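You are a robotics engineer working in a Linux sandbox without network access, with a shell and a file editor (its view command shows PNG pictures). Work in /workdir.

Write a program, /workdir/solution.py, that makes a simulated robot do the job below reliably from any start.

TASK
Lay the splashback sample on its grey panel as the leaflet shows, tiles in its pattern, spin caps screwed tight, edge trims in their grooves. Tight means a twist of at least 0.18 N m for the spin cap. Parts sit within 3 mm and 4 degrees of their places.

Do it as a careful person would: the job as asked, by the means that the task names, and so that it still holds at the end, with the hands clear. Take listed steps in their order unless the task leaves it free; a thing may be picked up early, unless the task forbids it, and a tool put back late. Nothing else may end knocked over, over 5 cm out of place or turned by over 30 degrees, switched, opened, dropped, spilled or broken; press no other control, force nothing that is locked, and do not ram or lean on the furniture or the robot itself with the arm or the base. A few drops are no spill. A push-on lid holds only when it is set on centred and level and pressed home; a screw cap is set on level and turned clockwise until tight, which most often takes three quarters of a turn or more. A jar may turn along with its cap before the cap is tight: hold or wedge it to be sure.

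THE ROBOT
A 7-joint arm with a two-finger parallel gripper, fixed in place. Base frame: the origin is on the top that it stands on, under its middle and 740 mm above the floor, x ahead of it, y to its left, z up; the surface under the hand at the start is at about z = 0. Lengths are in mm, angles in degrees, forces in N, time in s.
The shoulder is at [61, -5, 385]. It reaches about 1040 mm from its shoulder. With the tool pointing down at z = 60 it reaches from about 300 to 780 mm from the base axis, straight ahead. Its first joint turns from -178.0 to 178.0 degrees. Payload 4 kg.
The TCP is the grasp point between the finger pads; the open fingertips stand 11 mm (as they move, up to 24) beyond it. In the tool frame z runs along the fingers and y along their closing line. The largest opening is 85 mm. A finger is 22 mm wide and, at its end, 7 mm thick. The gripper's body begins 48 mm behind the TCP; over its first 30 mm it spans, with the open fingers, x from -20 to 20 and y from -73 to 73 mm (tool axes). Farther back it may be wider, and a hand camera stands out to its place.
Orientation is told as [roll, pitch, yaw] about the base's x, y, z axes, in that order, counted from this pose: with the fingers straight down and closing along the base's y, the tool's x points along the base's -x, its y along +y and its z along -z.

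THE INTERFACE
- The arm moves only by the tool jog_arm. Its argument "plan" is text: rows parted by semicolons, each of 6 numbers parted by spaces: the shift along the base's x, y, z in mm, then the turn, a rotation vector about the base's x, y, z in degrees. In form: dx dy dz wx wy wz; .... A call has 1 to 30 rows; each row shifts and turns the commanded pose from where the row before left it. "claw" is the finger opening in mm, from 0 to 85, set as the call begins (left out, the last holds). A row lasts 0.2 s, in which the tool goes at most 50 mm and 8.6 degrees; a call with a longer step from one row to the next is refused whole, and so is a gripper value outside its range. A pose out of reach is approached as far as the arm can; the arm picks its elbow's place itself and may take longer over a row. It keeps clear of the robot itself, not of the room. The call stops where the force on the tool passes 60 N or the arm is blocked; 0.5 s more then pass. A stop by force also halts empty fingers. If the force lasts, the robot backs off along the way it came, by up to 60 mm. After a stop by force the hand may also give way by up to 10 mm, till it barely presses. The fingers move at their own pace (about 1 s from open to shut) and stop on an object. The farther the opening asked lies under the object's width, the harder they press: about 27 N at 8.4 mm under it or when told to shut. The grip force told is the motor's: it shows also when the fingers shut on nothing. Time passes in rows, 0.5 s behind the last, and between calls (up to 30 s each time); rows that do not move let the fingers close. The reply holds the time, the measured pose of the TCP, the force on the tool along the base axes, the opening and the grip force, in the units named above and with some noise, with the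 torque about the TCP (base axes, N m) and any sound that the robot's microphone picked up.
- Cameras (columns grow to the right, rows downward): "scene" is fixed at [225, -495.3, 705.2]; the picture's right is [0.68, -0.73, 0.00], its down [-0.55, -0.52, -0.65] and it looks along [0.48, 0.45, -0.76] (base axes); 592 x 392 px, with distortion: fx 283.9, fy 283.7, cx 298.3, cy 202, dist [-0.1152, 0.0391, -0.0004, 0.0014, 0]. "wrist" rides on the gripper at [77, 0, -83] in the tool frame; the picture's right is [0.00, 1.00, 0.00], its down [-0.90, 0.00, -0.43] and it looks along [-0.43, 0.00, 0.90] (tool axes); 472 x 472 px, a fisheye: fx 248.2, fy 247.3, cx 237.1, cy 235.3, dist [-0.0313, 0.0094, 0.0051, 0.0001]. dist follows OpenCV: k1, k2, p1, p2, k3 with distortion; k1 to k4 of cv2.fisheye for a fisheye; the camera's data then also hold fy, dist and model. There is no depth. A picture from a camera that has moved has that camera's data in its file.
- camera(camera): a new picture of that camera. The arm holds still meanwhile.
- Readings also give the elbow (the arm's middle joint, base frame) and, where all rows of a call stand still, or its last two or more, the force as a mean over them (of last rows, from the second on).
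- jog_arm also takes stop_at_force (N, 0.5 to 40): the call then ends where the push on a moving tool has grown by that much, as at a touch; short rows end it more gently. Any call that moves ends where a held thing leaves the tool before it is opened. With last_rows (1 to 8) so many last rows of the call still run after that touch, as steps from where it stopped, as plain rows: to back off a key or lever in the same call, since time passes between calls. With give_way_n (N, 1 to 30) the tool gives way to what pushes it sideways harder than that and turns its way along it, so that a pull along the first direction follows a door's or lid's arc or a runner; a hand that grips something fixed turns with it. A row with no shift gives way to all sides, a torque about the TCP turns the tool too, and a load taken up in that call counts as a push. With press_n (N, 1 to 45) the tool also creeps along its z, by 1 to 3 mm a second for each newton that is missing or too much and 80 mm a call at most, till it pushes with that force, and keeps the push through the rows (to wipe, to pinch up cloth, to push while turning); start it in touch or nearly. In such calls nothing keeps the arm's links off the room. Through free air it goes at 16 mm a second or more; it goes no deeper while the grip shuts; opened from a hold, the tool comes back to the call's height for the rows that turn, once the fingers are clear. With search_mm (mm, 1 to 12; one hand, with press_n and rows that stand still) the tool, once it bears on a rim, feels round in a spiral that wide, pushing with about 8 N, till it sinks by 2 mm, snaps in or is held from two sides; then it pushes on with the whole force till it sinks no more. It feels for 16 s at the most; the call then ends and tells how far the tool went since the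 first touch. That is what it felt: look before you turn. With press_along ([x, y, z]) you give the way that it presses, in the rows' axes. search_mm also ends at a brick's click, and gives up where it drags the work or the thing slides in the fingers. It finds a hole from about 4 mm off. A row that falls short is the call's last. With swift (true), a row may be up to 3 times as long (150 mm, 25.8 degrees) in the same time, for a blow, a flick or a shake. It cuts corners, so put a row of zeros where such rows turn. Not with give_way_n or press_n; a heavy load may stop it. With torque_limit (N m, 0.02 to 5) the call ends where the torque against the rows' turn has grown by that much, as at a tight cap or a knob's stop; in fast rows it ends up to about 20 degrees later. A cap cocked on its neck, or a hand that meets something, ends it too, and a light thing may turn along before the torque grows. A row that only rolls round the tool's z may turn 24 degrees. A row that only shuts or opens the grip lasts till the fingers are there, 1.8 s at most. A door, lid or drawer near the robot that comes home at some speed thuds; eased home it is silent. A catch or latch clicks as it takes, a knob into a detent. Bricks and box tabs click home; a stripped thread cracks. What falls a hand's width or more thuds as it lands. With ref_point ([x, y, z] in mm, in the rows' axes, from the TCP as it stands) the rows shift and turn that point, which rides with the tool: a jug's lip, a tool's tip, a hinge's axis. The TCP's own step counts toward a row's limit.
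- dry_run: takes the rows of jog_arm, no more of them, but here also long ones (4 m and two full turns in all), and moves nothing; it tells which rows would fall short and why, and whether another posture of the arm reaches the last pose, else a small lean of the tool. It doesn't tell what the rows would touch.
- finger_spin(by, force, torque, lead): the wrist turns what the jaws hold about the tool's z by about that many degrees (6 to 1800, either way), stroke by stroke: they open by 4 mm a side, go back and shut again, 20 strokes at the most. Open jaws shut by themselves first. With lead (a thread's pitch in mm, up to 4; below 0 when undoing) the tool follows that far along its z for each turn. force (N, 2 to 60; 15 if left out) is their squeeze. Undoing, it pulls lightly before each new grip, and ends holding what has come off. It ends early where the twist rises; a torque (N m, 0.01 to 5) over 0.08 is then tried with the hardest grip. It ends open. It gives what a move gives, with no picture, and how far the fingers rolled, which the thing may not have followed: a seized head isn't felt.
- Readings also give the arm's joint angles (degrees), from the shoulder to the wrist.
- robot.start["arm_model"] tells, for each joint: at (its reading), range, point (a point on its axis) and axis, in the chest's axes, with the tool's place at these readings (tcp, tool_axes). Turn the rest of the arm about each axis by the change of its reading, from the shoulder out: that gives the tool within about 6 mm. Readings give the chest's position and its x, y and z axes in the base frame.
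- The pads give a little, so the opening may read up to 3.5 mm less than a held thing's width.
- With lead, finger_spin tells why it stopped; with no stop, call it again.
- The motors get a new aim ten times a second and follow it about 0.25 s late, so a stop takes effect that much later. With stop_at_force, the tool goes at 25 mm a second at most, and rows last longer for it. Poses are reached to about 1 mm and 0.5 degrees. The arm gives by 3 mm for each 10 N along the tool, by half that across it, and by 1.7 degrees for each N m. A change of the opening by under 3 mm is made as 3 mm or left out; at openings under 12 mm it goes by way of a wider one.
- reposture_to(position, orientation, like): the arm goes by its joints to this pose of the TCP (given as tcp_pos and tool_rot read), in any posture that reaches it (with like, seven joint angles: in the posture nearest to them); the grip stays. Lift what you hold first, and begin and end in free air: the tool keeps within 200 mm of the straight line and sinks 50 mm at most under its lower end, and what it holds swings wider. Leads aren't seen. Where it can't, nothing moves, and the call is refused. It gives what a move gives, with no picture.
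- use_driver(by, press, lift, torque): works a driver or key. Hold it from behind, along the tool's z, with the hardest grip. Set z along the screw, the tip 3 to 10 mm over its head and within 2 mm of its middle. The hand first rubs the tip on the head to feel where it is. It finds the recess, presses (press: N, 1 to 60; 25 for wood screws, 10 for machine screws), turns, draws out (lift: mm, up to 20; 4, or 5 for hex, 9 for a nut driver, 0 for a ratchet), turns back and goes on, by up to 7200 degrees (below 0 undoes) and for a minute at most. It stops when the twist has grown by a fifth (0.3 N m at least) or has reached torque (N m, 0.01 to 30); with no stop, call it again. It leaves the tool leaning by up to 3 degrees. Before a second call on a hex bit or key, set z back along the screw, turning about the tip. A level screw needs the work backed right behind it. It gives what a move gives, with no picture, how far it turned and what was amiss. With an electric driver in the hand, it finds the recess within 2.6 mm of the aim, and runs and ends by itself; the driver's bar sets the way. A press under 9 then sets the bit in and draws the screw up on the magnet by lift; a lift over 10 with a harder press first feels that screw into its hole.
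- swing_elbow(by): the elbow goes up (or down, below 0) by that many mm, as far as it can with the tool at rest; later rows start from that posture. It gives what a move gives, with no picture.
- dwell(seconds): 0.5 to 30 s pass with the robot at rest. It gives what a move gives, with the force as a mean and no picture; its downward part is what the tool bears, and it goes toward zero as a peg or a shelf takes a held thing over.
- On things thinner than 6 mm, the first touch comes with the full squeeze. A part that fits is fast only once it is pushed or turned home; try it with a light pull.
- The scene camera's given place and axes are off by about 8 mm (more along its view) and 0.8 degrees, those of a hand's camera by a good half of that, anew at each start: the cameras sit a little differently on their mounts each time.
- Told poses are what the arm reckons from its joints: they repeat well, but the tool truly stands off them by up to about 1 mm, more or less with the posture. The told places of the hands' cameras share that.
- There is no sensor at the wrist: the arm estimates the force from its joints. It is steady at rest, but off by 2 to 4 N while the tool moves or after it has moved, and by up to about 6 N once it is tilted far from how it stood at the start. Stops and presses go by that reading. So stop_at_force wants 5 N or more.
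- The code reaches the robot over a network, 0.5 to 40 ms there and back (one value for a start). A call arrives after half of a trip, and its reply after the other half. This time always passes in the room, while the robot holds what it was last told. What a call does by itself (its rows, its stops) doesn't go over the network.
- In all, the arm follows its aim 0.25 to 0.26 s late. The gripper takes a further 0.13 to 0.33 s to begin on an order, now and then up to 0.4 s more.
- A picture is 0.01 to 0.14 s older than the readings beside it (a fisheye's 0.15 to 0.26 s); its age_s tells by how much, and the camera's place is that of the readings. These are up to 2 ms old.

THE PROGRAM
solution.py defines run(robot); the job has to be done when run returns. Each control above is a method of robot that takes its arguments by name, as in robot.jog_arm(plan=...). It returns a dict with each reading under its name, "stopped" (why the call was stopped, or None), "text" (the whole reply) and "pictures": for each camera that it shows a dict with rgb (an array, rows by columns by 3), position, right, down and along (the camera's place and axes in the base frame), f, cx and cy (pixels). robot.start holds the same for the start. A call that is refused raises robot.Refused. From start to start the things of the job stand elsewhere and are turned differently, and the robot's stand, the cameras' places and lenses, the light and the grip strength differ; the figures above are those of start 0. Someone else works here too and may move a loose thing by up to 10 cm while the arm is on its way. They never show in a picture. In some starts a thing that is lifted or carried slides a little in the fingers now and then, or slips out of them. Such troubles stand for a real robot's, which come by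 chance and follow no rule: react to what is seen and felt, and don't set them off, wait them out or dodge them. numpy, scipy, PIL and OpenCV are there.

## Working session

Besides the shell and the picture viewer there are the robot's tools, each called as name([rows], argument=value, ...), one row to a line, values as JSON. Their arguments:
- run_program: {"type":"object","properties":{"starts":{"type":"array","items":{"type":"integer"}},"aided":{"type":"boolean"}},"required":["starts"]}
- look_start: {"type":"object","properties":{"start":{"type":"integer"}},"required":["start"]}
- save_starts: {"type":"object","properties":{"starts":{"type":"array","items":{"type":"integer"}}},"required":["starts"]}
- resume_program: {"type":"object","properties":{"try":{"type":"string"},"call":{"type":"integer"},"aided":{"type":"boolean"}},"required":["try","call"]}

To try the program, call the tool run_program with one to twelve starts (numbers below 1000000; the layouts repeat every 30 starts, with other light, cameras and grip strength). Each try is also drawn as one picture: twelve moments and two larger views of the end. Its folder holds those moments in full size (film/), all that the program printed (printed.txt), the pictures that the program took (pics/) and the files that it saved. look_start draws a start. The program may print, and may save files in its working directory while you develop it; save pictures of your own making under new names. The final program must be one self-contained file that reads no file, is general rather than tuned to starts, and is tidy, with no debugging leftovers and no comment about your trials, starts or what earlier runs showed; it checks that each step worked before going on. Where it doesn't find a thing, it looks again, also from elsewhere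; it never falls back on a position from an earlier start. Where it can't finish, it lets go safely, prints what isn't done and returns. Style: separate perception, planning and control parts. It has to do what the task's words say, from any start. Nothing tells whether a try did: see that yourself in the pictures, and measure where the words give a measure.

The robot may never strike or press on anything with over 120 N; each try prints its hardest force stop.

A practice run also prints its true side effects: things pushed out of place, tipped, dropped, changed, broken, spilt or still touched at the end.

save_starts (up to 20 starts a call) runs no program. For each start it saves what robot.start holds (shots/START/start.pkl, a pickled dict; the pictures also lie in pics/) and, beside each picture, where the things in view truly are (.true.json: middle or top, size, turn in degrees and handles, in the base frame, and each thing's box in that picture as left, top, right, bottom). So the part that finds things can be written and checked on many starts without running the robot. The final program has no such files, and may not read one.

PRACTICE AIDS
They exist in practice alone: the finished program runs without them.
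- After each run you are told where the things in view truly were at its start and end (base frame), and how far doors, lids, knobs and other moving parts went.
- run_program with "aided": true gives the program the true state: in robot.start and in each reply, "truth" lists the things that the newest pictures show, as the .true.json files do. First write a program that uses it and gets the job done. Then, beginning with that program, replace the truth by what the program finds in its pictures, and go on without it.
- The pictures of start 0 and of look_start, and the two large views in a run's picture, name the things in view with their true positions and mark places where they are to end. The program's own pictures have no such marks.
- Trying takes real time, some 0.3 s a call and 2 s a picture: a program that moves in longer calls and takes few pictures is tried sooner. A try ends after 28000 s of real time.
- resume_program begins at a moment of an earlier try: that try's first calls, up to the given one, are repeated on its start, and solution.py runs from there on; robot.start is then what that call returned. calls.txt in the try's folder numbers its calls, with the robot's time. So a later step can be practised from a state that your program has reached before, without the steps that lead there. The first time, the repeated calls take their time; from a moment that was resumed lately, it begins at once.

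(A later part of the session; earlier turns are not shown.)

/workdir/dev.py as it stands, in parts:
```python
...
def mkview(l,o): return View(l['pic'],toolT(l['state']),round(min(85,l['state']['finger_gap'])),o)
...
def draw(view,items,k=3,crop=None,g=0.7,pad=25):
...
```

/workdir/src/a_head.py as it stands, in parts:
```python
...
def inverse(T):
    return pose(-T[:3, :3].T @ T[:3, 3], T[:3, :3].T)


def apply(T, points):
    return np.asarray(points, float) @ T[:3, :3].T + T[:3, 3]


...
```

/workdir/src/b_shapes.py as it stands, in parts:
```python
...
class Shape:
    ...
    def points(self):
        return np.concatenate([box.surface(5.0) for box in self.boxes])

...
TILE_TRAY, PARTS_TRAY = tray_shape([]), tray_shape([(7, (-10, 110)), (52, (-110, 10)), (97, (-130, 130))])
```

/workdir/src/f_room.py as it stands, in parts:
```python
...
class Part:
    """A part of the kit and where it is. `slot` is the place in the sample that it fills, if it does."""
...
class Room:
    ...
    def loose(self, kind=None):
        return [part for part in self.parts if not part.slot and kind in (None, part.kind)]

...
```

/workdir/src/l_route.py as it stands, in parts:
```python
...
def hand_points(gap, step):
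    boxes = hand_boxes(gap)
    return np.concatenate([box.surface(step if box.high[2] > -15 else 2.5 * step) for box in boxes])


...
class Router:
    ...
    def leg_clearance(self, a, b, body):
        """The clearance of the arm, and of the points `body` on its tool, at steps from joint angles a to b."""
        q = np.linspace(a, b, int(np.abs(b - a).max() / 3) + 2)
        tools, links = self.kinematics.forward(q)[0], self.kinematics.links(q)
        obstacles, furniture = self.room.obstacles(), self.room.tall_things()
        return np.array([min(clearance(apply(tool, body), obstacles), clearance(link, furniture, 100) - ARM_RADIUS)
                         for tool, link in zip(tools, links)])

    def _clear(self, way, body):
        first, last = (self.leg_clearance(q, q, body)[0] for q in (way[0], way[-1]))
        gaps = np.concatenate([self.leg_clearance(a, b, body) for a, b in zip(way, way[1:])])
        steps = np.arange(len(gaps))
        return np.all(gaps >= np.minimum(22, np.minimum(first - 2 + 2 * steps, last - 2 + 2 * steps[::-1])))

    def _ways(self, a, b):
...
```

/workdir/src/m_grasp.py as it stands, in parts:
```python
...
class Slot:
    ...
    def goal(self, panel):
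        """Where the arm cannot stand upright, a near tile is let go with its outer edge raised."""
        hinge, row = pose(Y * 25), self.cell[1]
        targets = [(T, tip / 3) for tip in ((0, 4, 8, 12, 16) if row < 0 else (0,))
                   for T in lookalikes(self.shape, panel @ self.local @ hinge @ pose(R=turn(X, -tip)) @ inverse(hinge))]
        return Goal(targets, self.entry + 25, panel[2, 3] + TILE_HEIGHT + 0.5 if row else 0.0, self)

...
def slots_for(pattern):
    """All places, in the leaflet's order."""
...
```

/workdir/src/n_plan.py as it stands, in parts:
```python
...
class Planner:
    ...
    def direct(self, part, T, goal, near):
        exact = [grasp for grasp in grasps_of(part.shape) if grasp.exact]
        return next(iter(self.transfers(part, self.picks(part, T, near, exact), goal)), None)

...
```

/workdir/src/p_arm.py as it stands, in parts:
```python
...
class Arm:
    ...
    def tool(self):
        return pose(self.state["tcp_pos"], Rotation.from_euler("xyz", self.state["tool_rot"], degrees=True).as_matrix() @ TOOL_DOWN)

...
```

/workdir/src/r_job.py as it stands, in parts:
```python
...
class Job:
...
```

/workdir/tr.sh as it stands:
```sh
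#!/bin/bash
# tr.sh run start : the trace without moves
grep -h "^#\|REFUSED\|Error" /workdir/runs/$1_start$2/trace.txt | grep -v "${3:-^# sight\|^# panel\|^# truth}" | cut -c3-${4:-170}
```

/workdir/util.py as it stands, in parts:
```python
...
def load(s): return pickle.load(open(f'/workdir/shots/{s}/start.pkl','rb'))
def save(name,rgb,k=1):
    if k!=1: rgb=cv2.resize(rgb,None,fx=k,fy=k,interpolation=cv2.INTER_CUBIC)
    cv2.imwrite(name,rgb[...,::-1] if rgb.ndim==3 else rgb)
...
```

```bash
cd /workdir && for s in 0 23 26 27; do grep -n -B14 "^# put down" runs/013_start$s/trace.txt | cut -c1-260 | head -34; echo; done | head -90
```

```text
284-   272 repo 480.0 [406.8, 264.0, 95.3] [-0.4, 20.1, -15.5] F [2.3, -0.9, 0.9] M 0.01 g 12.7 27.1 [16, 54, -20, 93, 3, 49, 133]   
285-   pic 65
286-# sight 0.52 [ 0.59  0.15  0.06 -0.02 -0.02  0.04]
287-   275 jog_ 482.2 [407.3, 263.3, 64.8] [-0.3, 20.1, -15.5] F [1.1, -1.4, 1.6] M -0.07 g 12.7 26.4    
288-   pic 66
289-# sight 0.43 [-0.19 -0.1  -0.03  0.14 -0.1   0.04]
290-   278 jog_ 484.9 [407.7, 263.1, 51.2] [-0.1, 20.3, -15.2] F [2.2, -0.8, 0.5] M 0.07 g 12.7 26.6    
291-   279 jog_ 486.6 [406.9, 263.9, 51.9] [-0.1, 20.3, -15.2] F [2.0, 0.0, 1.4] M 0.01 g 12.7 26.6    
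292-   280 jog_ 488.1 [407.3, 263.5, 51.8] [-0.1, 20.3, -15.2] F [2.5, -0.3, 2.2] M 0.0 g 12.7 26.6    
293-   281 jog_ 489.7 [408.0, 263.7, 47.4] [-0.1, 20.2, -15.2] F [0.8, -0.6, 1.5] M -0.07 g 12.7 26.8  {'stop_at_force': 6.0} stopped in row 5: the force on the tool changed by as much as was asked; the commanded pose now lies on the row's line, as far along a
294-   282 jog_ 491.0 [408.0, 263.7, 47.4] [-0.1, 20.3, -15.2] F [1.1, -0.7, 0.3] M -0.05 g 12.7 27.4  {'stop_at_force': 6.0} stopped in row 3: the force on the tool changed by as much as was asked; the commanded pose now lies on the row's line, as far along a
295-   283 jog_ 492.3 [408.0, 263.7, 47.4] [-0.1, 20.3, -15.7] F [2.2, -0.3, 1.0] M 0.07 g 27.6 0.1  {'claw': 28.0}   
296-   284 jog_ 494.2 [407.2, 263.9, 97.3] [0.0, 20.3, -15.7] F [2.2, -0.6, -0.2] M -0.16 g 27.6 0.1    
297-   285 jog_ 495.9 [407.4, 264.0, 97.3] [0.0, 20.3, -15.7] F [2.2, -0.7, -0.2] M -0.16 g 85.1 0.0  {'claw': 85.0}   
298:# put down post [401.4  265.47  21.5 ] T[401.0, 265.0, 39.0] y-151 t0
--
582-   pic 119
583-# sight 0.61 [-0.1   0.04 -0.02  0.07 -0.03 -0.03]
584-   545 jog_ 907.2 [75.0, -338.8, 48.7] [-0.7, -18.0, 120.1] F [0.7, -0.3, -0.1] M -0.14 g 50.0 26.6    
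585-   pic 120
586-# sight 0.64 [ 0.11 -0.26  0.16  0.02 -0.2   0.04]
587-   548 jog_ 909.9 [74.8, -339.1, 34.9] [-0.7, -18.0, 120.1] F [1.8, 1.3, 0.4] M 0.11 g 50.0 26.6    
588-   549 jog_ 911.4 [74.9, -338.7, 35.4] [-0.7, -17.9, 119.9] F [1.7, 1.3, -0.3] M 0.04 g 50.0 26.5    
589-   550 jog_ 912.9 [74.5, -338.6, 35.2] [-0.3, -17.8, 120.0] F [0.9, -0.5, 0.6] M -0.14 g 50.0 26.6    
590-   551 jog_ 914.4 [74.0, -339.2, 34.3] [-0.8, -17.9, 120.1] F [1.3, 1.4, 0.8] M -0.01 g 50.0 27.0    
591-   552 jog_ 916.1 [74.0, -339.6, 29.9] [-0.5, -17.8, 120.0] F [2.6, 0.8, 1.2] M -0.04 g 50.0 26.6  {'stop_at_force': 6.0} stopped in row 5: the force on the tool changed by as much as was asked; the commanded pose now lies on the row's line, as far along a
592-   553 jog_ 917.2 [73.9, -339.6, 29.9] [-0.5, -17.8, 120.0] F [2.5, 0.8, 2.4] M 0.0 g 50.0 26.3  {'stop_at_force': 6.0} stopped in row 2: the force on the tool changed by as much as was asked; the commanded pose now lies on the row's line, as far along as 
593-   554 jog_ 918.3 [73.9, -339.6, 29.9] [-0.5, -17.8, 120.0] F [2.5, 0.6, 2.0] M -0.02 g 66.3 0.0  {'claw': 66.0}   
594-   555 jog_ 920.2 [73.7, -338.9, 80.1] [-0.5, -17.8, 120.0] F [1.5, 0.1, 0.7] M -0.25 g 66.3 0.1    
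595-   556 jog_ 921.3 [73.7, -338.9, 80.1] [-0.5, -17.7, 120.0] F [1.5, 0.1, 0.6] M -0.26 g 85.1 0.1  {'claw': 85.0}   
596:# put down blue [  70.36 -332.8     5.  ] T[72.0, -333.0, 24.0] y120 t1
--
849-   777 repo 1211.2 [263.1, 273.6, 141.7] [-58.8, -12.0, -127.9] F [3.3, 1.6, 1.1] M 0.38 g 50.4 27.0 [-4, 66, -34, 103, -16, 58, 36]   stops so far: 1, the hardest at 74 N
850-   778 repo 1216.4 [241.9, 490.7, 320.6] [-0.3, -26.0, 179.2] F [3.7, -0.7, -1.1] M -0.13 g 50.4 26.9 [56, 42, -2, 66, -21, 86, -54]   stops so far: 1, the hardest at 74 N

258-   pic 56
259-# sight 0.36 [-0.11 -0.19  0.07  0.12  0.1  -0.4 ]
260-   247 jog_ 431.5 [399.2, 279.0, 64.6] [-1.2, 66.9, -107.5] F [-1.7, -2.5, 3.9] M -0.09 g 50.8 32.5     stops so far: 1, the hardest at 60 N
261-   pic 57
262-# sight 0.34 [ 0.05  0.11  0.    0.15  0.14 -0.05]
263-   250 jog_ 434.2 [398.4, 278.8, 50.2] [-0.8, 66.4, -107.6] F [-2.2, -1.8, 5.0] M -0.14 g 50.8 33.4     stops so far: 1, the hardest at 60 N
264-   251 jog_ 435.7 [399.3, 278.1, 50.1] [-0.7, 66.8, -107.3] F [-1.3, 0.7, 4.9] M -0.19 g 50.8 32.8     stops so far: 1, the hardest at 60 N
265-   252 jog_ 437.2 [398.2, 278.6, 50.7] [-0.9, 66.6, -107.5] F [-1.5, 0.3, 5.5] M -0.11 g 50.8 33.2     stops so far: 1, the hardest at 60 N
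266-   253 jog_ 438.8 [399.0, 277.8, 50.6] [-1.0, 66.9, -107.7] F [-1.8, -1.1, 3.6] M -0.15 g 50.8 32.6     stops so far: 1, the hardest at 60 N
267-   254 jog_ 440.5 [398.4, 278.2, 44.0] [-0.9, 66.9, -107.6] F [0.1, 0.2, 7.1] M 0.08 g 50.8 32.6  {'stop_at_force': 6.0} stopped in row 5: the force on the tool changed by as much as was asked; the commanded pose now lies on the row's line, as far along as
268-   255 jog_ 441.8 [398.5, 278.2, 44.1] [-1.0, 66.8, -107.6] F [-0.3, 0.4, 7.2] M 0.03 g 50.8 32.9  {'stop_at_force': 6.0} stopped in row 2: the force on the tool changed by as much as was asked; the commanded pose now lies on the row's line, as far along a
269-   256 jog_ 442.9 [398.5, 278.2, 44.1] [-1.0, 66.8, -107.6] F [-0.3, 0.3, 6.9] M 0.03 g 66.8 0.0  {'claw': 66.0}    stops so far: 1, the hardest at 60 N
270-   257 jog_ 445.2 [380.0, 215.8, 72.2] [-1.0, 66.8, -107.6] F [-2.3, 0.2, 4.8] M -0.37 g 66.8 0.1     stops so far: 1, the hardest at 60 N
271-   258 jog_ 446.6 [380.0, 215.9, 72.2] [-1.0, 66.8, -107.6] F [-2.3, 0.2, 4.8] M -0.37 g 85.2 0.1  {'claw': 85.0}    stops so far: 1, the hardest at 60 N
272:# put down blue [405.37 295.4   50.  ] T[405.0, 296.0, 71.0] y-21 t90
--
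330-   pic 70
331-# sight 0.38 [-0.21  0.04  0.45  0.02  0.06 -0.3 ]
332-   315 jog_ 528.7 [531.2, 141.6, 71.6] [-0.9, 66.0, -137.2] F [-0.5, -1.4, 3.8] M 0.19 g 50.0 31.8     stops so far: 2, the hardest at 60 N
333-   pic 71
334-# sight 0.63 [-1.7  -1.41  3.08  0.25 -0.8   0.57]
335-   318 jog_ 531.4 [530.9, 138.4, 59.9] [-0.6, 66.7, -136.6] F [-0.2, -0.4, 3.0] M 0.04 g 50.0 32.0     stops so far: 2, the hardest at 60 N
336-   319 jog_ 533.0 [530.6, 139.1, 60.4] [0.4, 66.7, -136.1] F [-1.5, -0.3, 4.6] M 0.03 g 50.0 32.4     stops so far: 2, the hardest at 60 N
337-   320 jog_ 534.5 [530.6, 138.3, 60.5] [-0.4, 67.0, -136.3] F [-0.2, -0.4, 4.4] M 0.05 g 50.0 32.0     stops so far: 2, the hardest at 60 N
338-   321 jog_ 536.0 [530.4, 138.9, 59.5] [1.3, 66.8, -135.2] F [-0.9, -0.6, 3.5] M 0.11 g 50.0 31.7     stops so far: 2, the hardest at 60 N
339-   322 jog_ 537.8 [531.1, 139.0, 53.6] [1.2, 66.8, -135.3] F [-0.7, 0.2, 7.3] M 0.0 g 50.0 31.6  {'stop_at_force': 6.0} stopped in row 5: the force on the tool changed by as much as was asked; the commanded pose now lies on the row's line, as far along as 
340-   323 jog_ 538.7 [531.1, 138.8, 53.4] [0.4, 66.9, -136.2] F [0.7, -0.9, 10.0] M 0.09 g 50.0 32.0  {'stop_at_force': 6.0}   stops so far: 2, the hardest at 60 N
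341-   324 jog_ 540.7 [531.0, 138.8, 53.3] [0.4, 67.0, -136.2] F [-0.3, -0.2, 6.2] M 0.11 g 66.0 0.2  {'claw': 66.0}    stops so far: 2, the hardest at 60 N
342-   325 jog_ 543.0 [484.5, 94.8, 80.3] [0.4, 66.9, -136.2] F [0.6, -0.3, 3.8] M 0.16 g 66.4 0.1     stops so far: 2, the hardest at 60 N
343-   326 jog_ 544.4 [484.5, 94.9, 80.2] [0.4, 66.9, -136.2] F [0.6, -0.3, 3.9] M 0.17 g 85.2 0.0  {'claw': 85.0}    stops so far: 2, the hardest at 60 N
344:# put down blue [545.61 152.38  59.  ] T[545.0, 155.0, 77.0] y14 t89
--
406-   pic 84
407-# sight 0.40 [-0.22  0.06  0.04  0.13 -0.1  -0.25]

191-   190 repo 338.1 [602.3, -6.6, 110.4] [-0.5, -23.3, 141.2] F [0.4, -1.1, -1.8] M -0.05 g 15.1 33.5 [-8, 64, -1, 59, -12, 77, -27]   
192-   191 repo 340.5 [394.1, -225.2, 110.3] [-0.2, -32.0, 96.3] F [0.7, 0.1, 1.0] M -0.06 g 14.8 33.5 [-47, 54, 2, 90, -22, 64, -21]   
193-   192 repo 341.3 [394.2, -225.0, 82.2] [-0.2, -32.0, 96.4] F [-0.9, -0.1, 1.1] M -0.21 g 14.8 32.8 [-47, 58, 1, 90, -22, 61, -20]   
194-   pic 44
195-# sight 0.38 [-0.14 -0.35 -0.12  0.01  0.05 -0.1 ]
196-   195 jog_ 343.6 [393.8, -224.8, 51.9] [-0.1, -32.1, 96.4] F [-0.2, -1.2, 1.1] M 0.06 g 14.8 33.3    
197-   pic 45
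198-# sight 0.45 [0.05 0.11 0.02 0.05 0.   0.2 ]
199-   198 jog_ 346.2 [393.2, -224.9, 37.7] [-0.1, -32.0, 96.6] F [0.1, -0.4, 0.5] M 0.03 g 14.8 34.8    
200-   199 jog_ 347.9 [393.0, -225.3, 33.6] [-0.1, -32.0, 96.6] F [0.2, 0.4, 0.1] M 0.03 g 14.8 33.4  {'stop_at_force': 6.0} stopped in row 5: the force on the tool changed by as much as was asked; the commanded pose now lies on the row's line, as far along as
201-   200 jog_ 349.0 [393.4, -225.1, 33.3] [-0.1, -32.0, 96.6] F [-0.4, 0.5, 0.5] M 0.03 g 14.8 33.9  {'stop_at_force': 6.0} stopped in row 3: the force on the tool changed by as much as was asked; the commanded pose now lies on the row's line, as far along a
202-   201 jog_ 350.3 [393.3, -225.1, 33.2] [-0.1, -32.0, 96.6] F [-0.4, 0.5, -0.1] M 0.02 g 30.0 0.1  {'claw': 30.0}   
203-   202 jog_ 352.2 [393.2, -224.9, 83.3] [-0.1, -32.0, 96.6] F [-1.6, -0.8, -0.3] M -0.3 g 30.0 0.0    
204-   203 jog_ 353.9 [393.1, -225.1, 83.1] [-0.1, -32.0, 96.6] F [-1.5, -0.9, -0.5] M -0.29 g 84.8 0.0  {'claw': 85.0}   
205:# put down post [ 392.37 -217.46   13.  ] T[393.0, -218.0, 32.0] y6 t89
--
228-   pic 49
229-# sight 0.60 [-0.22 -0.5   0.09  0.08  0.12 -0.18]
230-   227 jog_ 396.0 [386.8, -240.3, 63.3] [0.9, -54.0, 14.0] F [-1.5, 0.4, 1.6] M -0.32 g 14.8 33.8    
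231-   pic 50
```

```bash
cd /workdir; cat dev.py
```

```text
import glob,pickle,json,time,sys
from util import rd,save,mont,bright,grid,cam,Cam,load
exec(''.join(open(f).read() for f in sorted(glob.glob('/workdir/src/[a-w]_*.py'))))
np.set_printoptions(precision=2,suppress=True,linewidth=170)
def toolT(s): return pose(s['tcp_pos'],Rotation.from_euler('xyz',s['tool_rot'],degrees=True).as_matrix()@TOOL_DOWN)
def mkview(l,o): return View(l['pic'],toolT(l['state']),round(min(85,l['state']['finger_gap'])),o)
NOM=pose([77.2,0,-83.1],np.array([[0,1,0],[-0.9027,0,-0.4303],[-0.4303,0,0.9027]]).T)
def fview(path,gap=85,mount=np.eye(4)):
    d=json.load(open(path+'.json')); d['rgb']=rd(path+'.png'); o=Optics(); o.mount=mount; v=View(d,np.eye(4),gap,o); return View(d,v.told@inverse(NOM),gap,o)
def draw(view,items,k=3,crop=None,g=0.7,pad=25):
    im=cv2.resize(bright(view.rgb.astype(np.uint8),g),None,fx=k,fy=k,interpolation=cv2.INTER_CUBIC); allp=[]
    for shape,T in items:
        e=shape.visible(inverse(T)[:3,:3]@view.pose[:3,3]+inverse(T)[:3,3]); p=view.project(apply(T,e[:,0])); allp.append(p)
        for u in (p+0.5)*k-0.5:
            if 0<=u[0]<im.shape[1]-1 and 0<=u[1]<im.shape[0]-1: im[int(round(u[1])),int(round(u[0]))]=(0,255,0) if k<5 else (0,255,0); cv2.circle(im,(int(round(u[0])),int(round(u[1]))),1 if k>4 else 0,(0,255,0),-1)
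    if crop:
        c=(np.mean([allp[0].min(0),allp[0].max(0)],0)*k).astype(int) if len(allp[0]) else np.array([236*k]*2); h=crop*k//2
        im=cv2.copyMakeBorder(im,h,h,h,h,0); c=np.clip(c,0,472*k-1); im=im[c[1]:c[1]+2*h,c[0]:c[0]+2*h]
    return im
def ortho(view,T,x,y,res):
    a,b=np.meshgrid(np.arange(x[0],x[1],res),np.arange(y[1],y[0],-res))
    return np.clip(cv2.remap(view.rgb,view.project(apply(T,np.stack([a,b,0*a],-1))).astype(np.float32),None,cv2.INTER_CUBIC),0,255).astype(np.uint8)
def getrun(s,run=None):
    d=sorted(glob.glob(f'/workdir/runs/{run or "*"}_start{s}/log.pkl'))[-1]; R=pickle.load(open(d,'rb'))
    o=R['optics']=Optics(); o.mount=R.get('mount',np.eye(4)); R['views']=[mkview(l,o) for l in R['log']]
    for v,l in zip(R['views'],R['log']): v.tag=l['tag']
    if 'grey' in R: o.grey=R['grey']
    elif 'panel' in R: o.grey=chroma(shade([v for v in R['views'] if v.tag=='cal'],apply(R['panel'],lattice(range(-140,141,10),range(-70,71,10),[0]))))
    return R
def truth(s):
    out={}
    for c in ('scene','wrist'):
        for t in json.load(open(f'/workdir/shots/{s%30}/pics/000_{c}.true.json'))['things']: out[(t['name'],tuple(t['centre']))]=t
    return list(out.values())
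def mosaic(V,T,x,y,res):
    a,b=np.meshgrid(np.arange(x[0],x[1],res),np.arange(y[1],y[0],-res)); P=apply(T,np.stack([a,b,0*a],-1)); out=np.zeros(a.shape+(3,),np.uint8); best=np.full(a.shape,1e9)
    for v in V:
        px=v.project(P).astype(np.float32); d=np.linalg.norm(P-v.pose[:3,3],axis=-1)+1e6*(cv2.remap(v.clear,px,None,cv2.INTER_LINEAR)<0.99); m=d<best; best[m]=d[m]
        out[m]=np.clip(cv2.remap(v.rgb,px,None,cv2.INTER_CUBIC),0,255)[m]
    return out
```

```bash
cd /workdir; ./tr.sh 013 0 | head -70; grep -h REFUSED runs/013_start*/trace.txt | cut -c1-300
```

```text
calibrate 0.69 [ 3.12 -2.34 -0.27  0.04  0.21  0.2 ] [260.16 118.4   24.  ] -80.49
survey {}
===== far left post 53
plan 2.54 slot 0.00 0.00 12.50
pick post [ 423.05 -278.69   30.5 ] 0.00 0.56 [ 0.09  0.1   0.    0.    0.   -0.75] T[423.0, -279.0, 31.0] y-51 t0
inserted -2.39 True [-1.73  4.37  2.39 -7.56 -0.32  0.15]
RESULT far left post 0.38 [-0.32 -0.15 -3.41  1.08  2.52  1.98] [278.02 172.7   37.07] T[278.0, 172.0, 45.0] y107 t20
===== far left post 92
plan 2.64 slot 2.74 0.00 12.50
pick post [277.41 173.62  45.5 ] 0.00 0.32 [-0.84 -0.08  8.41 -2.67  0.62 -0.85] T[278.0, 172.0, 45.0] y107 t20
inserted -1.89 False [ 0.12  1.77  1.89 -3.73 -1.93  3.44]
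RESULT far left post 0.53 [-0.57  0.2   0.    0.   -0.    1.76] [280.31 172.7   40.5 ] T[280.0, 173.0, 40.0] y99 t0
===== far left post 128
===== far right post 128
plan 3.86 slot 10.00 10.00 12.50
pick post [ 312.56 -142.86   30.5 ] 0.00 0.64 [-0.83  0.04 -0.    0.    0.   -1.03] T[313.0, -143.0, 31.0] y-145 t0
inserted -5.38 True [ 0.52  5.89  5.38 -9.57 -4.38 -1.7 ]
RESULT far right post 0.39 [-2.07  0.05  3.42  0.05  5.38  0.22] [296.33  69.92  43.82] T[297.0, 69.0, 43.0] y-80 t14
===== far right post 164
plan 2.70 slot 7.20 10.00 12.50
pick post [296.55  69.65  44.15] 11.50 0.56 [-0.34  1.94  0.67  5.95  1.52 -0.27] T[297.0, 69.0, 43.0] y-80 t14
pick post [296.49  69.18  43.5 ] 13.21 0.61 [-0.09  0.17 -0.51  1.75 -0.06  0.62] T[297.0, 69.0, 43.0] y-80 t14
inserted -0.87 True [-2.59  6.59  0.87 -8.53  0.16  0.99]
RESULT far right post 0.37 [ 0.55 -0.35  0.   -0.   -0.    7.77] [296.29  69.35  40.5 ] T[296.0, 69.0, 44.0] y-70 t17
===== far right post 203
plan 3.16 slot 10.00 10.00 14
pick post [296.69  69.33  45.2 ] 9.52 0.58 [ 2.11  3.1   4.99  8.24 -4.76  2.83] T[296.0, 69.0, 44.0] y-70 t17
pick post [294.48  68.33  43.3 ] 17.64 0.63 [ 0.84  0.32 -1.18  3.79 -8.21 -0.96] T[296.0, 69.0, 44.0] y-70 t17
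pick post [295.41  68.2   45.04] 17.34 0.57 [ 0.86 -0.22  1.7  -0.56 -0.11  1.38] T[296.0, 69.0, 44.0] y-70 t17
inserted -2.28 True [-0.71  4.05  2.28 -6.11  1.2  -1.16]
RESULT far right post 0.38 [-0.23 -1.01  0.    0.    0.    0.2 ] [295.67  70.29  40.5 ] T[297.0, 70.0, 43.0] y-80 t16
===== far right post 248
===== near left post 248
plan 5.57 slot 8.11 20.00 12.50
pick post [ 509.2  -225.36   28.2 ] 29.02 0.62 [-0.73 -0.42  0.77  0.14  0.94  0.14] T[509.0, -226.0, 27.0] y49 t29
TROUBLE there is no clear way
===== near left post 262
TROUBLE there is no clear way
===== near left post 265
put down post [401.4  265.47  21.5 ] T[401.0, 265.0, 39.0] y-151 t0
===== near left post 297
plan 2.76 slot 10.00 10.00 12.50
TROUBLE the post is no longer where it was
===== near left post 307
OUT far right post [-0.14 -1.24  5.    0.   -0.   -0.37]
===== far right post 325
plan 3.17 slot 10.00 10.00 12.50
pick post [294.66  69.88  40.5 ] 0.00 0.44 [-0.67 -0.59 -5.    0.   -0.    2.16] T[297.0, 70.0, 43.0] y-80 t16
inserted -6.86 True [ 0.57  5.21  6.86 -9.51 -5.77 -1.06]
RESULT far right post 0.35 [-0.4  -0.1   5.    0.    0.    0.46] [296.11  70.39  45.5 ] T[297.0, 69.0, 43.0] y-80 t14
===== far right post 361
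plan 3.08 slot 10.00 10.00 12.50
pick post [296.51  71.48  45.5 ] 0.00 0.38 [ 0.4   1.1  -0.   -0.    0.    0.48] T[297.0, 69.0, 43.0] y-80 t14
inserted -7.52 True [ 2.27  6.19  7.62 -7.02 -1.06 -1.37]
RESULT far right post 0.51 [ 0.06 -0.21  0.   -0.   -0.    1.84] [296.14  69.93  40.5 ] T[296.0, 70.0, 40.0] y-81 t0
===== far right post 398
===== near left post 398
plan 3.17 slot 10.00 10.00 12.50
pick post [415.7  223.35  21.5 ] 0.00 0.62 [-1.56 -0.84  0.    0.   -0.    0.6 ] T[416.0, 223.0, 22.0] y-146 t0
inserted 1.20 False [-1.36  7.26 -1.2  -9.01 -0.3  -0.8 ]
RESULT near left post 0.53 [ 0.26  0.04  0.   -0.   -0.    0.88] [227.53 163.53  40.5 ] T[228.0, 164.0, 40.0] y-169 t0
===== near left post 436
===== near right post 436
plan 5.40 slot 20.00 20.00 12.50
pick post [ 208.89 -146.27   30.5 ] 0.00 0.67 [-1.19 -0.48  0.   -0.    0.   -1.44] T[209.0, -146.0, 31.0] y-27 t0
inserted -0.06 False [-1.42  5.21  0.06 -7.32 -1.58 -1.49]
RESULT near right post 0.57 [ 0.09  0.09  0.   -0.    0.    0.44] [243.71  61.29  40.5 ] T[244.0, 61.0, 40.0] y10 t0
===== near right post 474
===== middle centre tile 474
plan 6.25 slot 10.00 10.00 50
   REFUSED reposture_to [ 406. -218.  230.] [ -14.   22.   -0.  127. -121.  -29.   66.] it found no way there; nothing moved
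   REFUSED reposture_to [103. 248. 187.] [ 80.  18.  -0. 139.   0.  23.  85.] it found no way there; nothing moved
```

```bash
cd /workdir && grep -n -A22 "^# ===== near left post 248" runs/013_start0/trace.txt | cut -c1-220; grep -n -B4 -A2 REFUSED runs/013_start*/trace.txt | cut -c1-240
```

```text
256:# ===== near left post 248
257-# plan 5.57 slot 8.11 20.00 12.50
258-   249 jog_ 443.9 [321.4, -43.6, 107.7] [0.1, 0.0, -77.5] F [0.8, 1.5, 1.5] M -0.14 g 85.1 0.0  {'claw': 85.0}   
259-   250 repo 446.5 [456.3, -280.8, 125.1] [0.0, 0.0, -134.0] F [0.6, 0.5, 0.3] M -0.06 g 85.1 0.0 [-36, 45, -1, 98, 1, 37, 81]   
260-   pic 60
261-   253 repo 451.1 [516.0, -225.3, 101.3] [-0.7, -8.2, -178.8] F [1.7, -0.2, 0.4] M 0.01 g 85.1 0.0 [-25, 53, 0, 84, 4, 51, 23]   
262-   pic 61
263-# pick post [ 509.2  -225.36   28.2 ] 29.02 0.62 [-0.73 -0.42  0.77  0.14  0.94  0.14] T[509.0, -226.0, 27.0] y49 t29
264-   256 jog_ 454.0 [516.0, -225.5, 101.4] [-0.7, -8.2, -178.8] F [1.6, -0.1, 0.4] M 0.02 g 34.4 0.0  {'claw': 34.0}   
265-   257 jog_ 454.7 [516.9, -226.5, 102.4] [-0.8, -8.9, -178.8] F [1.0, -0.6, 0.5] M -0.1 g 34.4 0.1    
266-   258 jog_ 457.4 [516.1, -225.3, 53.1] [-0.8, -8.9, -178.8] F [0.9, -0.4, 0.9] M 0.04 g 34.4 0.0  {'stop_at_force': 9.0}  
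267-   259 jog_ 458.7 [516.2, -225.3, 53.1] [-0.8, -8.9, -178.8] F [1.1, -0.3, 0.9] M 0.05 g 12.7 27.0  {'claw': 0.0}   
268-   260 jog_ 460.8 [516.3, -225.5, 108.5] [-1.1, -9.1, -178.8] F [1.9, -0.6, 1.5] M -0.08 g 12.7 27.1    
269-   pic 62
270-# sight 0.49 [ 0.14  0.02  0.05 -0.03 -0.07  0.06]
271-# TROUBLE there is no clear way
272-# ===== near left post 262
273-   263 jog_ 464.9 [516.2, -225.5, 138.2] [-1.1, -9.1, -178.7] F [1.8, -0.5, 0.2] M -0.12 g 12.7 27.0    
274-   pic 63
275-# sight 0.56 [ 0.48  0.08  0.08 -0.13 -0.09  0.04]
276-# TROUBLE there is no clear way
277-# ===== near left post 265
278-   266 jog_ 468.8 [516.3, -226.3, 167.9] [-1.1, -9.1, -178.7] F [2.7, 0.1, 0.5] M 0.02 g 12.7 26.9    
runs/013_start26/trace.txt-501-   pic 106
runs/013_start26/trace.txt-502-# sight 0.71 [ 7.14 -0.1   4.48  0.09  3.79  0.06]
runs/013_start26/trace.txt-503-   487 repo 797.6 [507.2, -220.5, 230.3] [0.1, -57.9, 14.7] F [0.3, -0.1, -3.3] M -0.59 g 50.1 33.6 [-56, 41, 1, 126, -101, 55, -15]   stops so far: 2, the hardest at 61 N
runs/013_start26/trace.txt-504-   488 repo 801.7 [481.3, -217.0, 177.8] [-27.1, -8.9, 64.3] F [2.3, -1.3, -2.6] M -0.28 g 50.1 33.7 [-35, 32, 1, 127, -109, 13, 24]   stops so far: 2, the hardest at 61 N
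runs/013_start26/trace.txt:505:   REFUSED reposture_to [ 406. -218.  230.] [ -14.   22.   -0.  127. -121.  -29.   66.] it found no way there; nothing moved
runs/013_start26/trace.txt-506-   490 repo 804.6 [397.7, -200.3, 79.4] [0.1, 28.1, 74.9] F [0.8, 1.1, -2.9] M -0.31 g 50.1 33.2 [-9, 49, 0, 119, -116, -31, 23]   stops so far: 2, the hardest at 61 N
runs/013_start26/trace.txt-507-   pic 107
--
runs/013_start27/trace.txt-15-   pic 6
runs/013_start27/trace.txt-16-   23 repo 35.0 [233.9, 266.4, 105.6] [0.1, 0.2, 135.7] F [0.0, -0.4, 0.3] M 0.05 g 85.0 0.0 [57, 37, 0, 131, -1, 13, -100]   
runs/013_start27/trace.txt-17-   pic 7
runs/013_start27/trace.txt-18-# calibrate 0.73 [-0.47  1.42  6.67  0.06  0.3   0.4 ] [332.61 169.42  24.  ] -44.74
runs/013_start27/trace.txt:19:   REFUSED reposture_to [103. 248. 187.] [ 80.  18.  -0. 139.   0.  23.  85.] it found no way there; nothing moved
runs/013_start27/trace.txt-20-   27 repo 43.1 [74.9, 282.6, 187.1] [-0.1, -0.1, -45.0] F [-1.4, -1.6, -0.6] M 0.05 g 85.0 0.0 [59, 25, -35, 133, 29, 30, 17]   
runs/013_start27/trace.txt-21-   pic 8
```

```bash
cd /workdir && cat >> dev.py <<'EOF'
def jobat(run,s,key):
    R=pickle.load(open(f'/workdir/runs/{run}_start{s}/log.pkl','rb')); S=R['snaps'][key] if key is not None else R
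    st=pickle.load(open(f'/workdir/shots/{int(s)%30}/start.pkl','rb'))
    class P: start=st
    job=Job(P()); r=job.room; r.panel,r.leaflet,r.unexplored=S['panel'],S['leaflet'],0.0; r.trays=list(zip((TILE_TRAY,PARTS_TRAY),S['trays']))
    job.slots=slots_for({(-1, -1): 'green', (-1, 0): 'cream', (-1, 1): 'blue', (0, -1): 'cream', (0, 0): 'blue', (0, 1): 'green', (1, -1): 'blue', (1, 0): 'green', (1, 1): 'cream'})
    job.arm.optics.mount,job.arm.optics.grey=S['mount'],S['grey']
    for k,T,sc,sl in S['parts']:
        p=Part(k,T,sc); p.slot=next((x for x in job.slots if x.name==sl),None); r.parts.append(p)
    job.log=R['log']; job.view=lambda i: mkview(R['log'][i],job.arm.optics)
    return job
def trace(*a): print('#',*[('%.2f'%x if isinstance(x,(float,np.floating)) else x) for x in a])
EOF
cat > t1.py <<'EOF'
from dev import *
job=jobat('013',0,248); room=job.room; pl=job.planner; rt=pl.router
part=min(room.loose('post'),key=lambda p:np.linalg.norm(p.middle-(509,-225,28)))
q=np.array([-25, 53, 0, 84, 4, 51, 23.])
slot=job.slots[2]
plan=pl.direct(part,part.T,slot.goal(room.panel),q)
room.parts.remove(part)
body=np.r_[hand_points(12,11.0),apply(inverse(plan.grasp.H),part.shape.points[::3])]
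print(plan.place.posture, plan.place.tool[:3,3])
for way in rt._ways(q,plan.place.posture):
    gaps=np.concatenate([rt.leg_clearance(a,b,body) for a,b in zip(way,way[1:])])
    print(len(way),rt._clear(way,body),gaps.round().astype(int)[-22:],gaps.min().round())
EOF
python3 t1.py
```

```text
[  4.74  44.3  -21.75 138.46 -10.35  10.4  132.38] [231.32 161.13  65.01]
2 False [-12  -8  -2   5  13   9   7   6   4   4   5   6   7   9  10  10   4   2   2  11  21  25] -13.0
4 False [ 8 16 24 22 20 18 19 20 21 22 24 24 12  5  2  3 10 22 30 30 30 25] -13.0
5 False [30 29 26 26 25 25 25 25 26 26 27 19 14 11  7  7 15 25 30 30 30 25] -13.0
5 False [29 28 27 25 19 17 17 20 21 25 28 24 20 16 12 12 18 26 30 30 30 25] -13.0
4 False [30 30 30 30 30 30 30 30 30 30 30 30 30 30 30 30 30 30 30 30 30 25] -13.0
5 False [30 30 30 30 30 30 30 30 30 30 30 30 30 30 30 30 30 30 30 30 30 25] -13.0
5 False [30 30 30 30 30 30 30 30 30 30 30 30 30 30 30 30 30 30 30 30 30 25] -12.0
4 False [30 30 30 30 30 30 30 30 30 30 30 30 30 30 30 30 30 30 30 30 30 25] 21.0
5 True [30 30 30 30 30 30 30 30 30 30 30 30 30 30 30 30 30 30 30 30 30 25] 24.0
5 True [30 30 30 30 30 30 30 30 30 30 30 30 30 30 30 30 30 30 30 30 30 25] 24.0
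4 False [30 30 30 30 30 30 30 30 30 30 30 30 30 30 30 30 30 30 30 29 29 25] 17.0
5 False [30 30 30 30 30 30 30 30 30 30 30 30 30 30 30 30 30 30 30 29 29 25] 17.0
5 False [30 30 30 30 30 30 30 30 30 30 30 30 30 30 30 30 30 30 30 29 29 25] 17.0
4 False [30 30 30 30 30 30 30 30 30 30 30 30 30 30 30 30 30 30 30 30 30 25] 7.0
5 False [30 30 30 30 30 30 30 30 30 30 30 30 30 30 30 30 30 30 30 30 30 25] 7.0
5 False [30 30 30 30 30 30 30 30 30 30 30 30 30 30 30 30 30 30 30 30 30 25] 7.0
```

```bash
cd /workdir && ./tr.sh 013 0 | sed -n '68,100p'; python3 - <<'EOF'
import pickle,numpy as np
np.set_printoptions(precision=1,suppress=True)
for s in (0,26):
    R=pickle.load(open(f'/workdir/runs/013_start{s}/log.pkl','rb'))
    last=None
    for k,S in R['snaps'].items():
        if isinstance(k,int):
            cur=[(p[0],tuple(np.round(p[1][:3,3])),round(p[2],2),round(p[1][2,2],2)) for p in S['parts'] if 'trim' in p[0]]
            key=[c[1] for c in cur]
            if last is None or np.abs(np.array(key)-np.array(last)).max()>10: print(s,k,[(a,np.array(b),c,d) for a,b,c,d in cur],[i for i,l in enumerate(R['log']) if l['call']<=k][-1])
            last=key
EOF
```

```text
===== near right post 474
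===== middle centre tile 474
plan 6.25 slot 10.00 10.00 50
pick blue [325.28 361.83  14.  ] 0.00 0.71 [-0.47 -1.78  0.    0.    0.   -0.01] T[325.0, 362.0, 14.0] y0 t0
inserted 18.50 False [-15.22   2.15 -18.5  -23.54  -3.73  -0.89]
inserted 19.66 True [-12.64   0.93 -19.46 -17.08  -2.48  -0.62]
TROUBLE the panel is no longer where it was
===== middle centre tile 531
put down blue [  70.36 -332.8     5.  ] T[72.0, -333.0, 24.0] y120 t1
===== middle centre tile 575
plan 6.24 slot 10.00 10.00 50
pick blue [211.48 356.75  14.54] 1.14 0.46 [ 0.47  0.46  0.55 -0.87  0.74  0.29] T[211.0, 352.0, 14.0] y-2 t0
inserted 22.02 True [ -3.51   1.72 -22.02 -10.97  -1.38   0.32]
inserted 24.06 False [ -5.57   3.94 -23.86 -18.    -1.78   0.16]
inserted 23.71 False [ -5.27   3.66 -23.61 -17.28  -1.03  -0.31]
inserted 23.63 False [ -7.07   3.18 -23.73 -18.98  -1.59   0.06]
inserted 2.34 True [-10.06   5.43  -2.34 -19.78  -1.77  -0.46]
TROUBLE the part slipped out of the fingers
===== middle centre tile 664
===== middle centre tile 684
===== middle left tile 684
plan 3.99 slot 0.00 0.00 50
pick cream [211.85 445.1   14.  ] 0.00 0.80 [-0.84 -1.56  0.    0.    0.   -0.01] T[212.0, 445.0, 14.0] y0 t0
inserted 20.63 True [  0.56   5.47 -20.73 -19.78  -1.84  -0.74]
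inserted 26.39 True [ -5.37   5.48 -26.39 -18.61  -1.39  -0.14]
inserted 18.55 True [ -5.94   6.07 -18.35 -18.21  -1.93  -0.27]
inserted -1.08 True [-6.51 -2.44  1.08 -4.2  -1.31 -3.72]
inserted 11.76 True [ -0.05  20.35 -12.16 -40.78  -0.49  -0.2 ]
TROUBLE the hand was stopped
===== middle left tile 772
put down cream [202.52 491.93  59.  ] T[196.0, 490.0, 77.0] y-170 t79
GONE far right post
===== far right post 809
0 53 [('short trim', array([ 423., -164.,    9.]), np.float64(0.76), np.float64(1.0)), ('long trim', array([ 330., -334.,   10.]), np.float64(0.69), np.float64(1.0)), ('short trim', array([ 280., -287.,   10.]), np.float64(0.65), np.float64(1.0))] 16
0 809 [('short trim', array([ 423., -164.,    9.]), np.float64(0.76), np.float64(1.0)), ('long trim', array([ 330., -334.,   10.]), np.float64(0.69), np.float64(1.0)), ('short trim', array([307., -49.,  14.]), np.float64(0.56), np.float64(1.0))] 168
0 877 [('short trim', array([ 423., -164.,    9.]), np.float64(0.76), np.float64(1.0)), ('long trim', array([ 330., -334.,   10.]), np.float64(0.69), np.float64(1.0)), ('short trim', array([303., -48.,   0.]), np.float64(0.37), np.float64(1.0))] 184Traceback (most recent call last):
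  File "<stdin>", line 10, in <module>
ValueError: operands could not be broadcast together with shapes (2,3) (3,3) 
```

```bash
cd /workdir && cat > t1.py <<'EOF'
from dev import *
job=jobat('013',0,809); room=job.room
p=[p for p in room.parts if p.kind=='short trim'][-1]
print(inverse(room.panel)@p.T)
ims=[draw(job.view(i),[(p.shape,p.T)],2,200) for i in (164,165,166,167,168)]
save('v/a.png',np.hstack(ims[1:]))
print([ (l['call']) for l in job.log[160:170]])
EOF
python3 t1.py
```

```text
[[ -0.     1.     0.08 171.99]
 [ -1.    -0.    -0.    20.64]
 [ -0.    -0.08   1.   -10.39]
 [  0.     0.     0.     1.  ]]
[771, 775, 781, 784, 797, 800, 803, 806, 809, 813]
```

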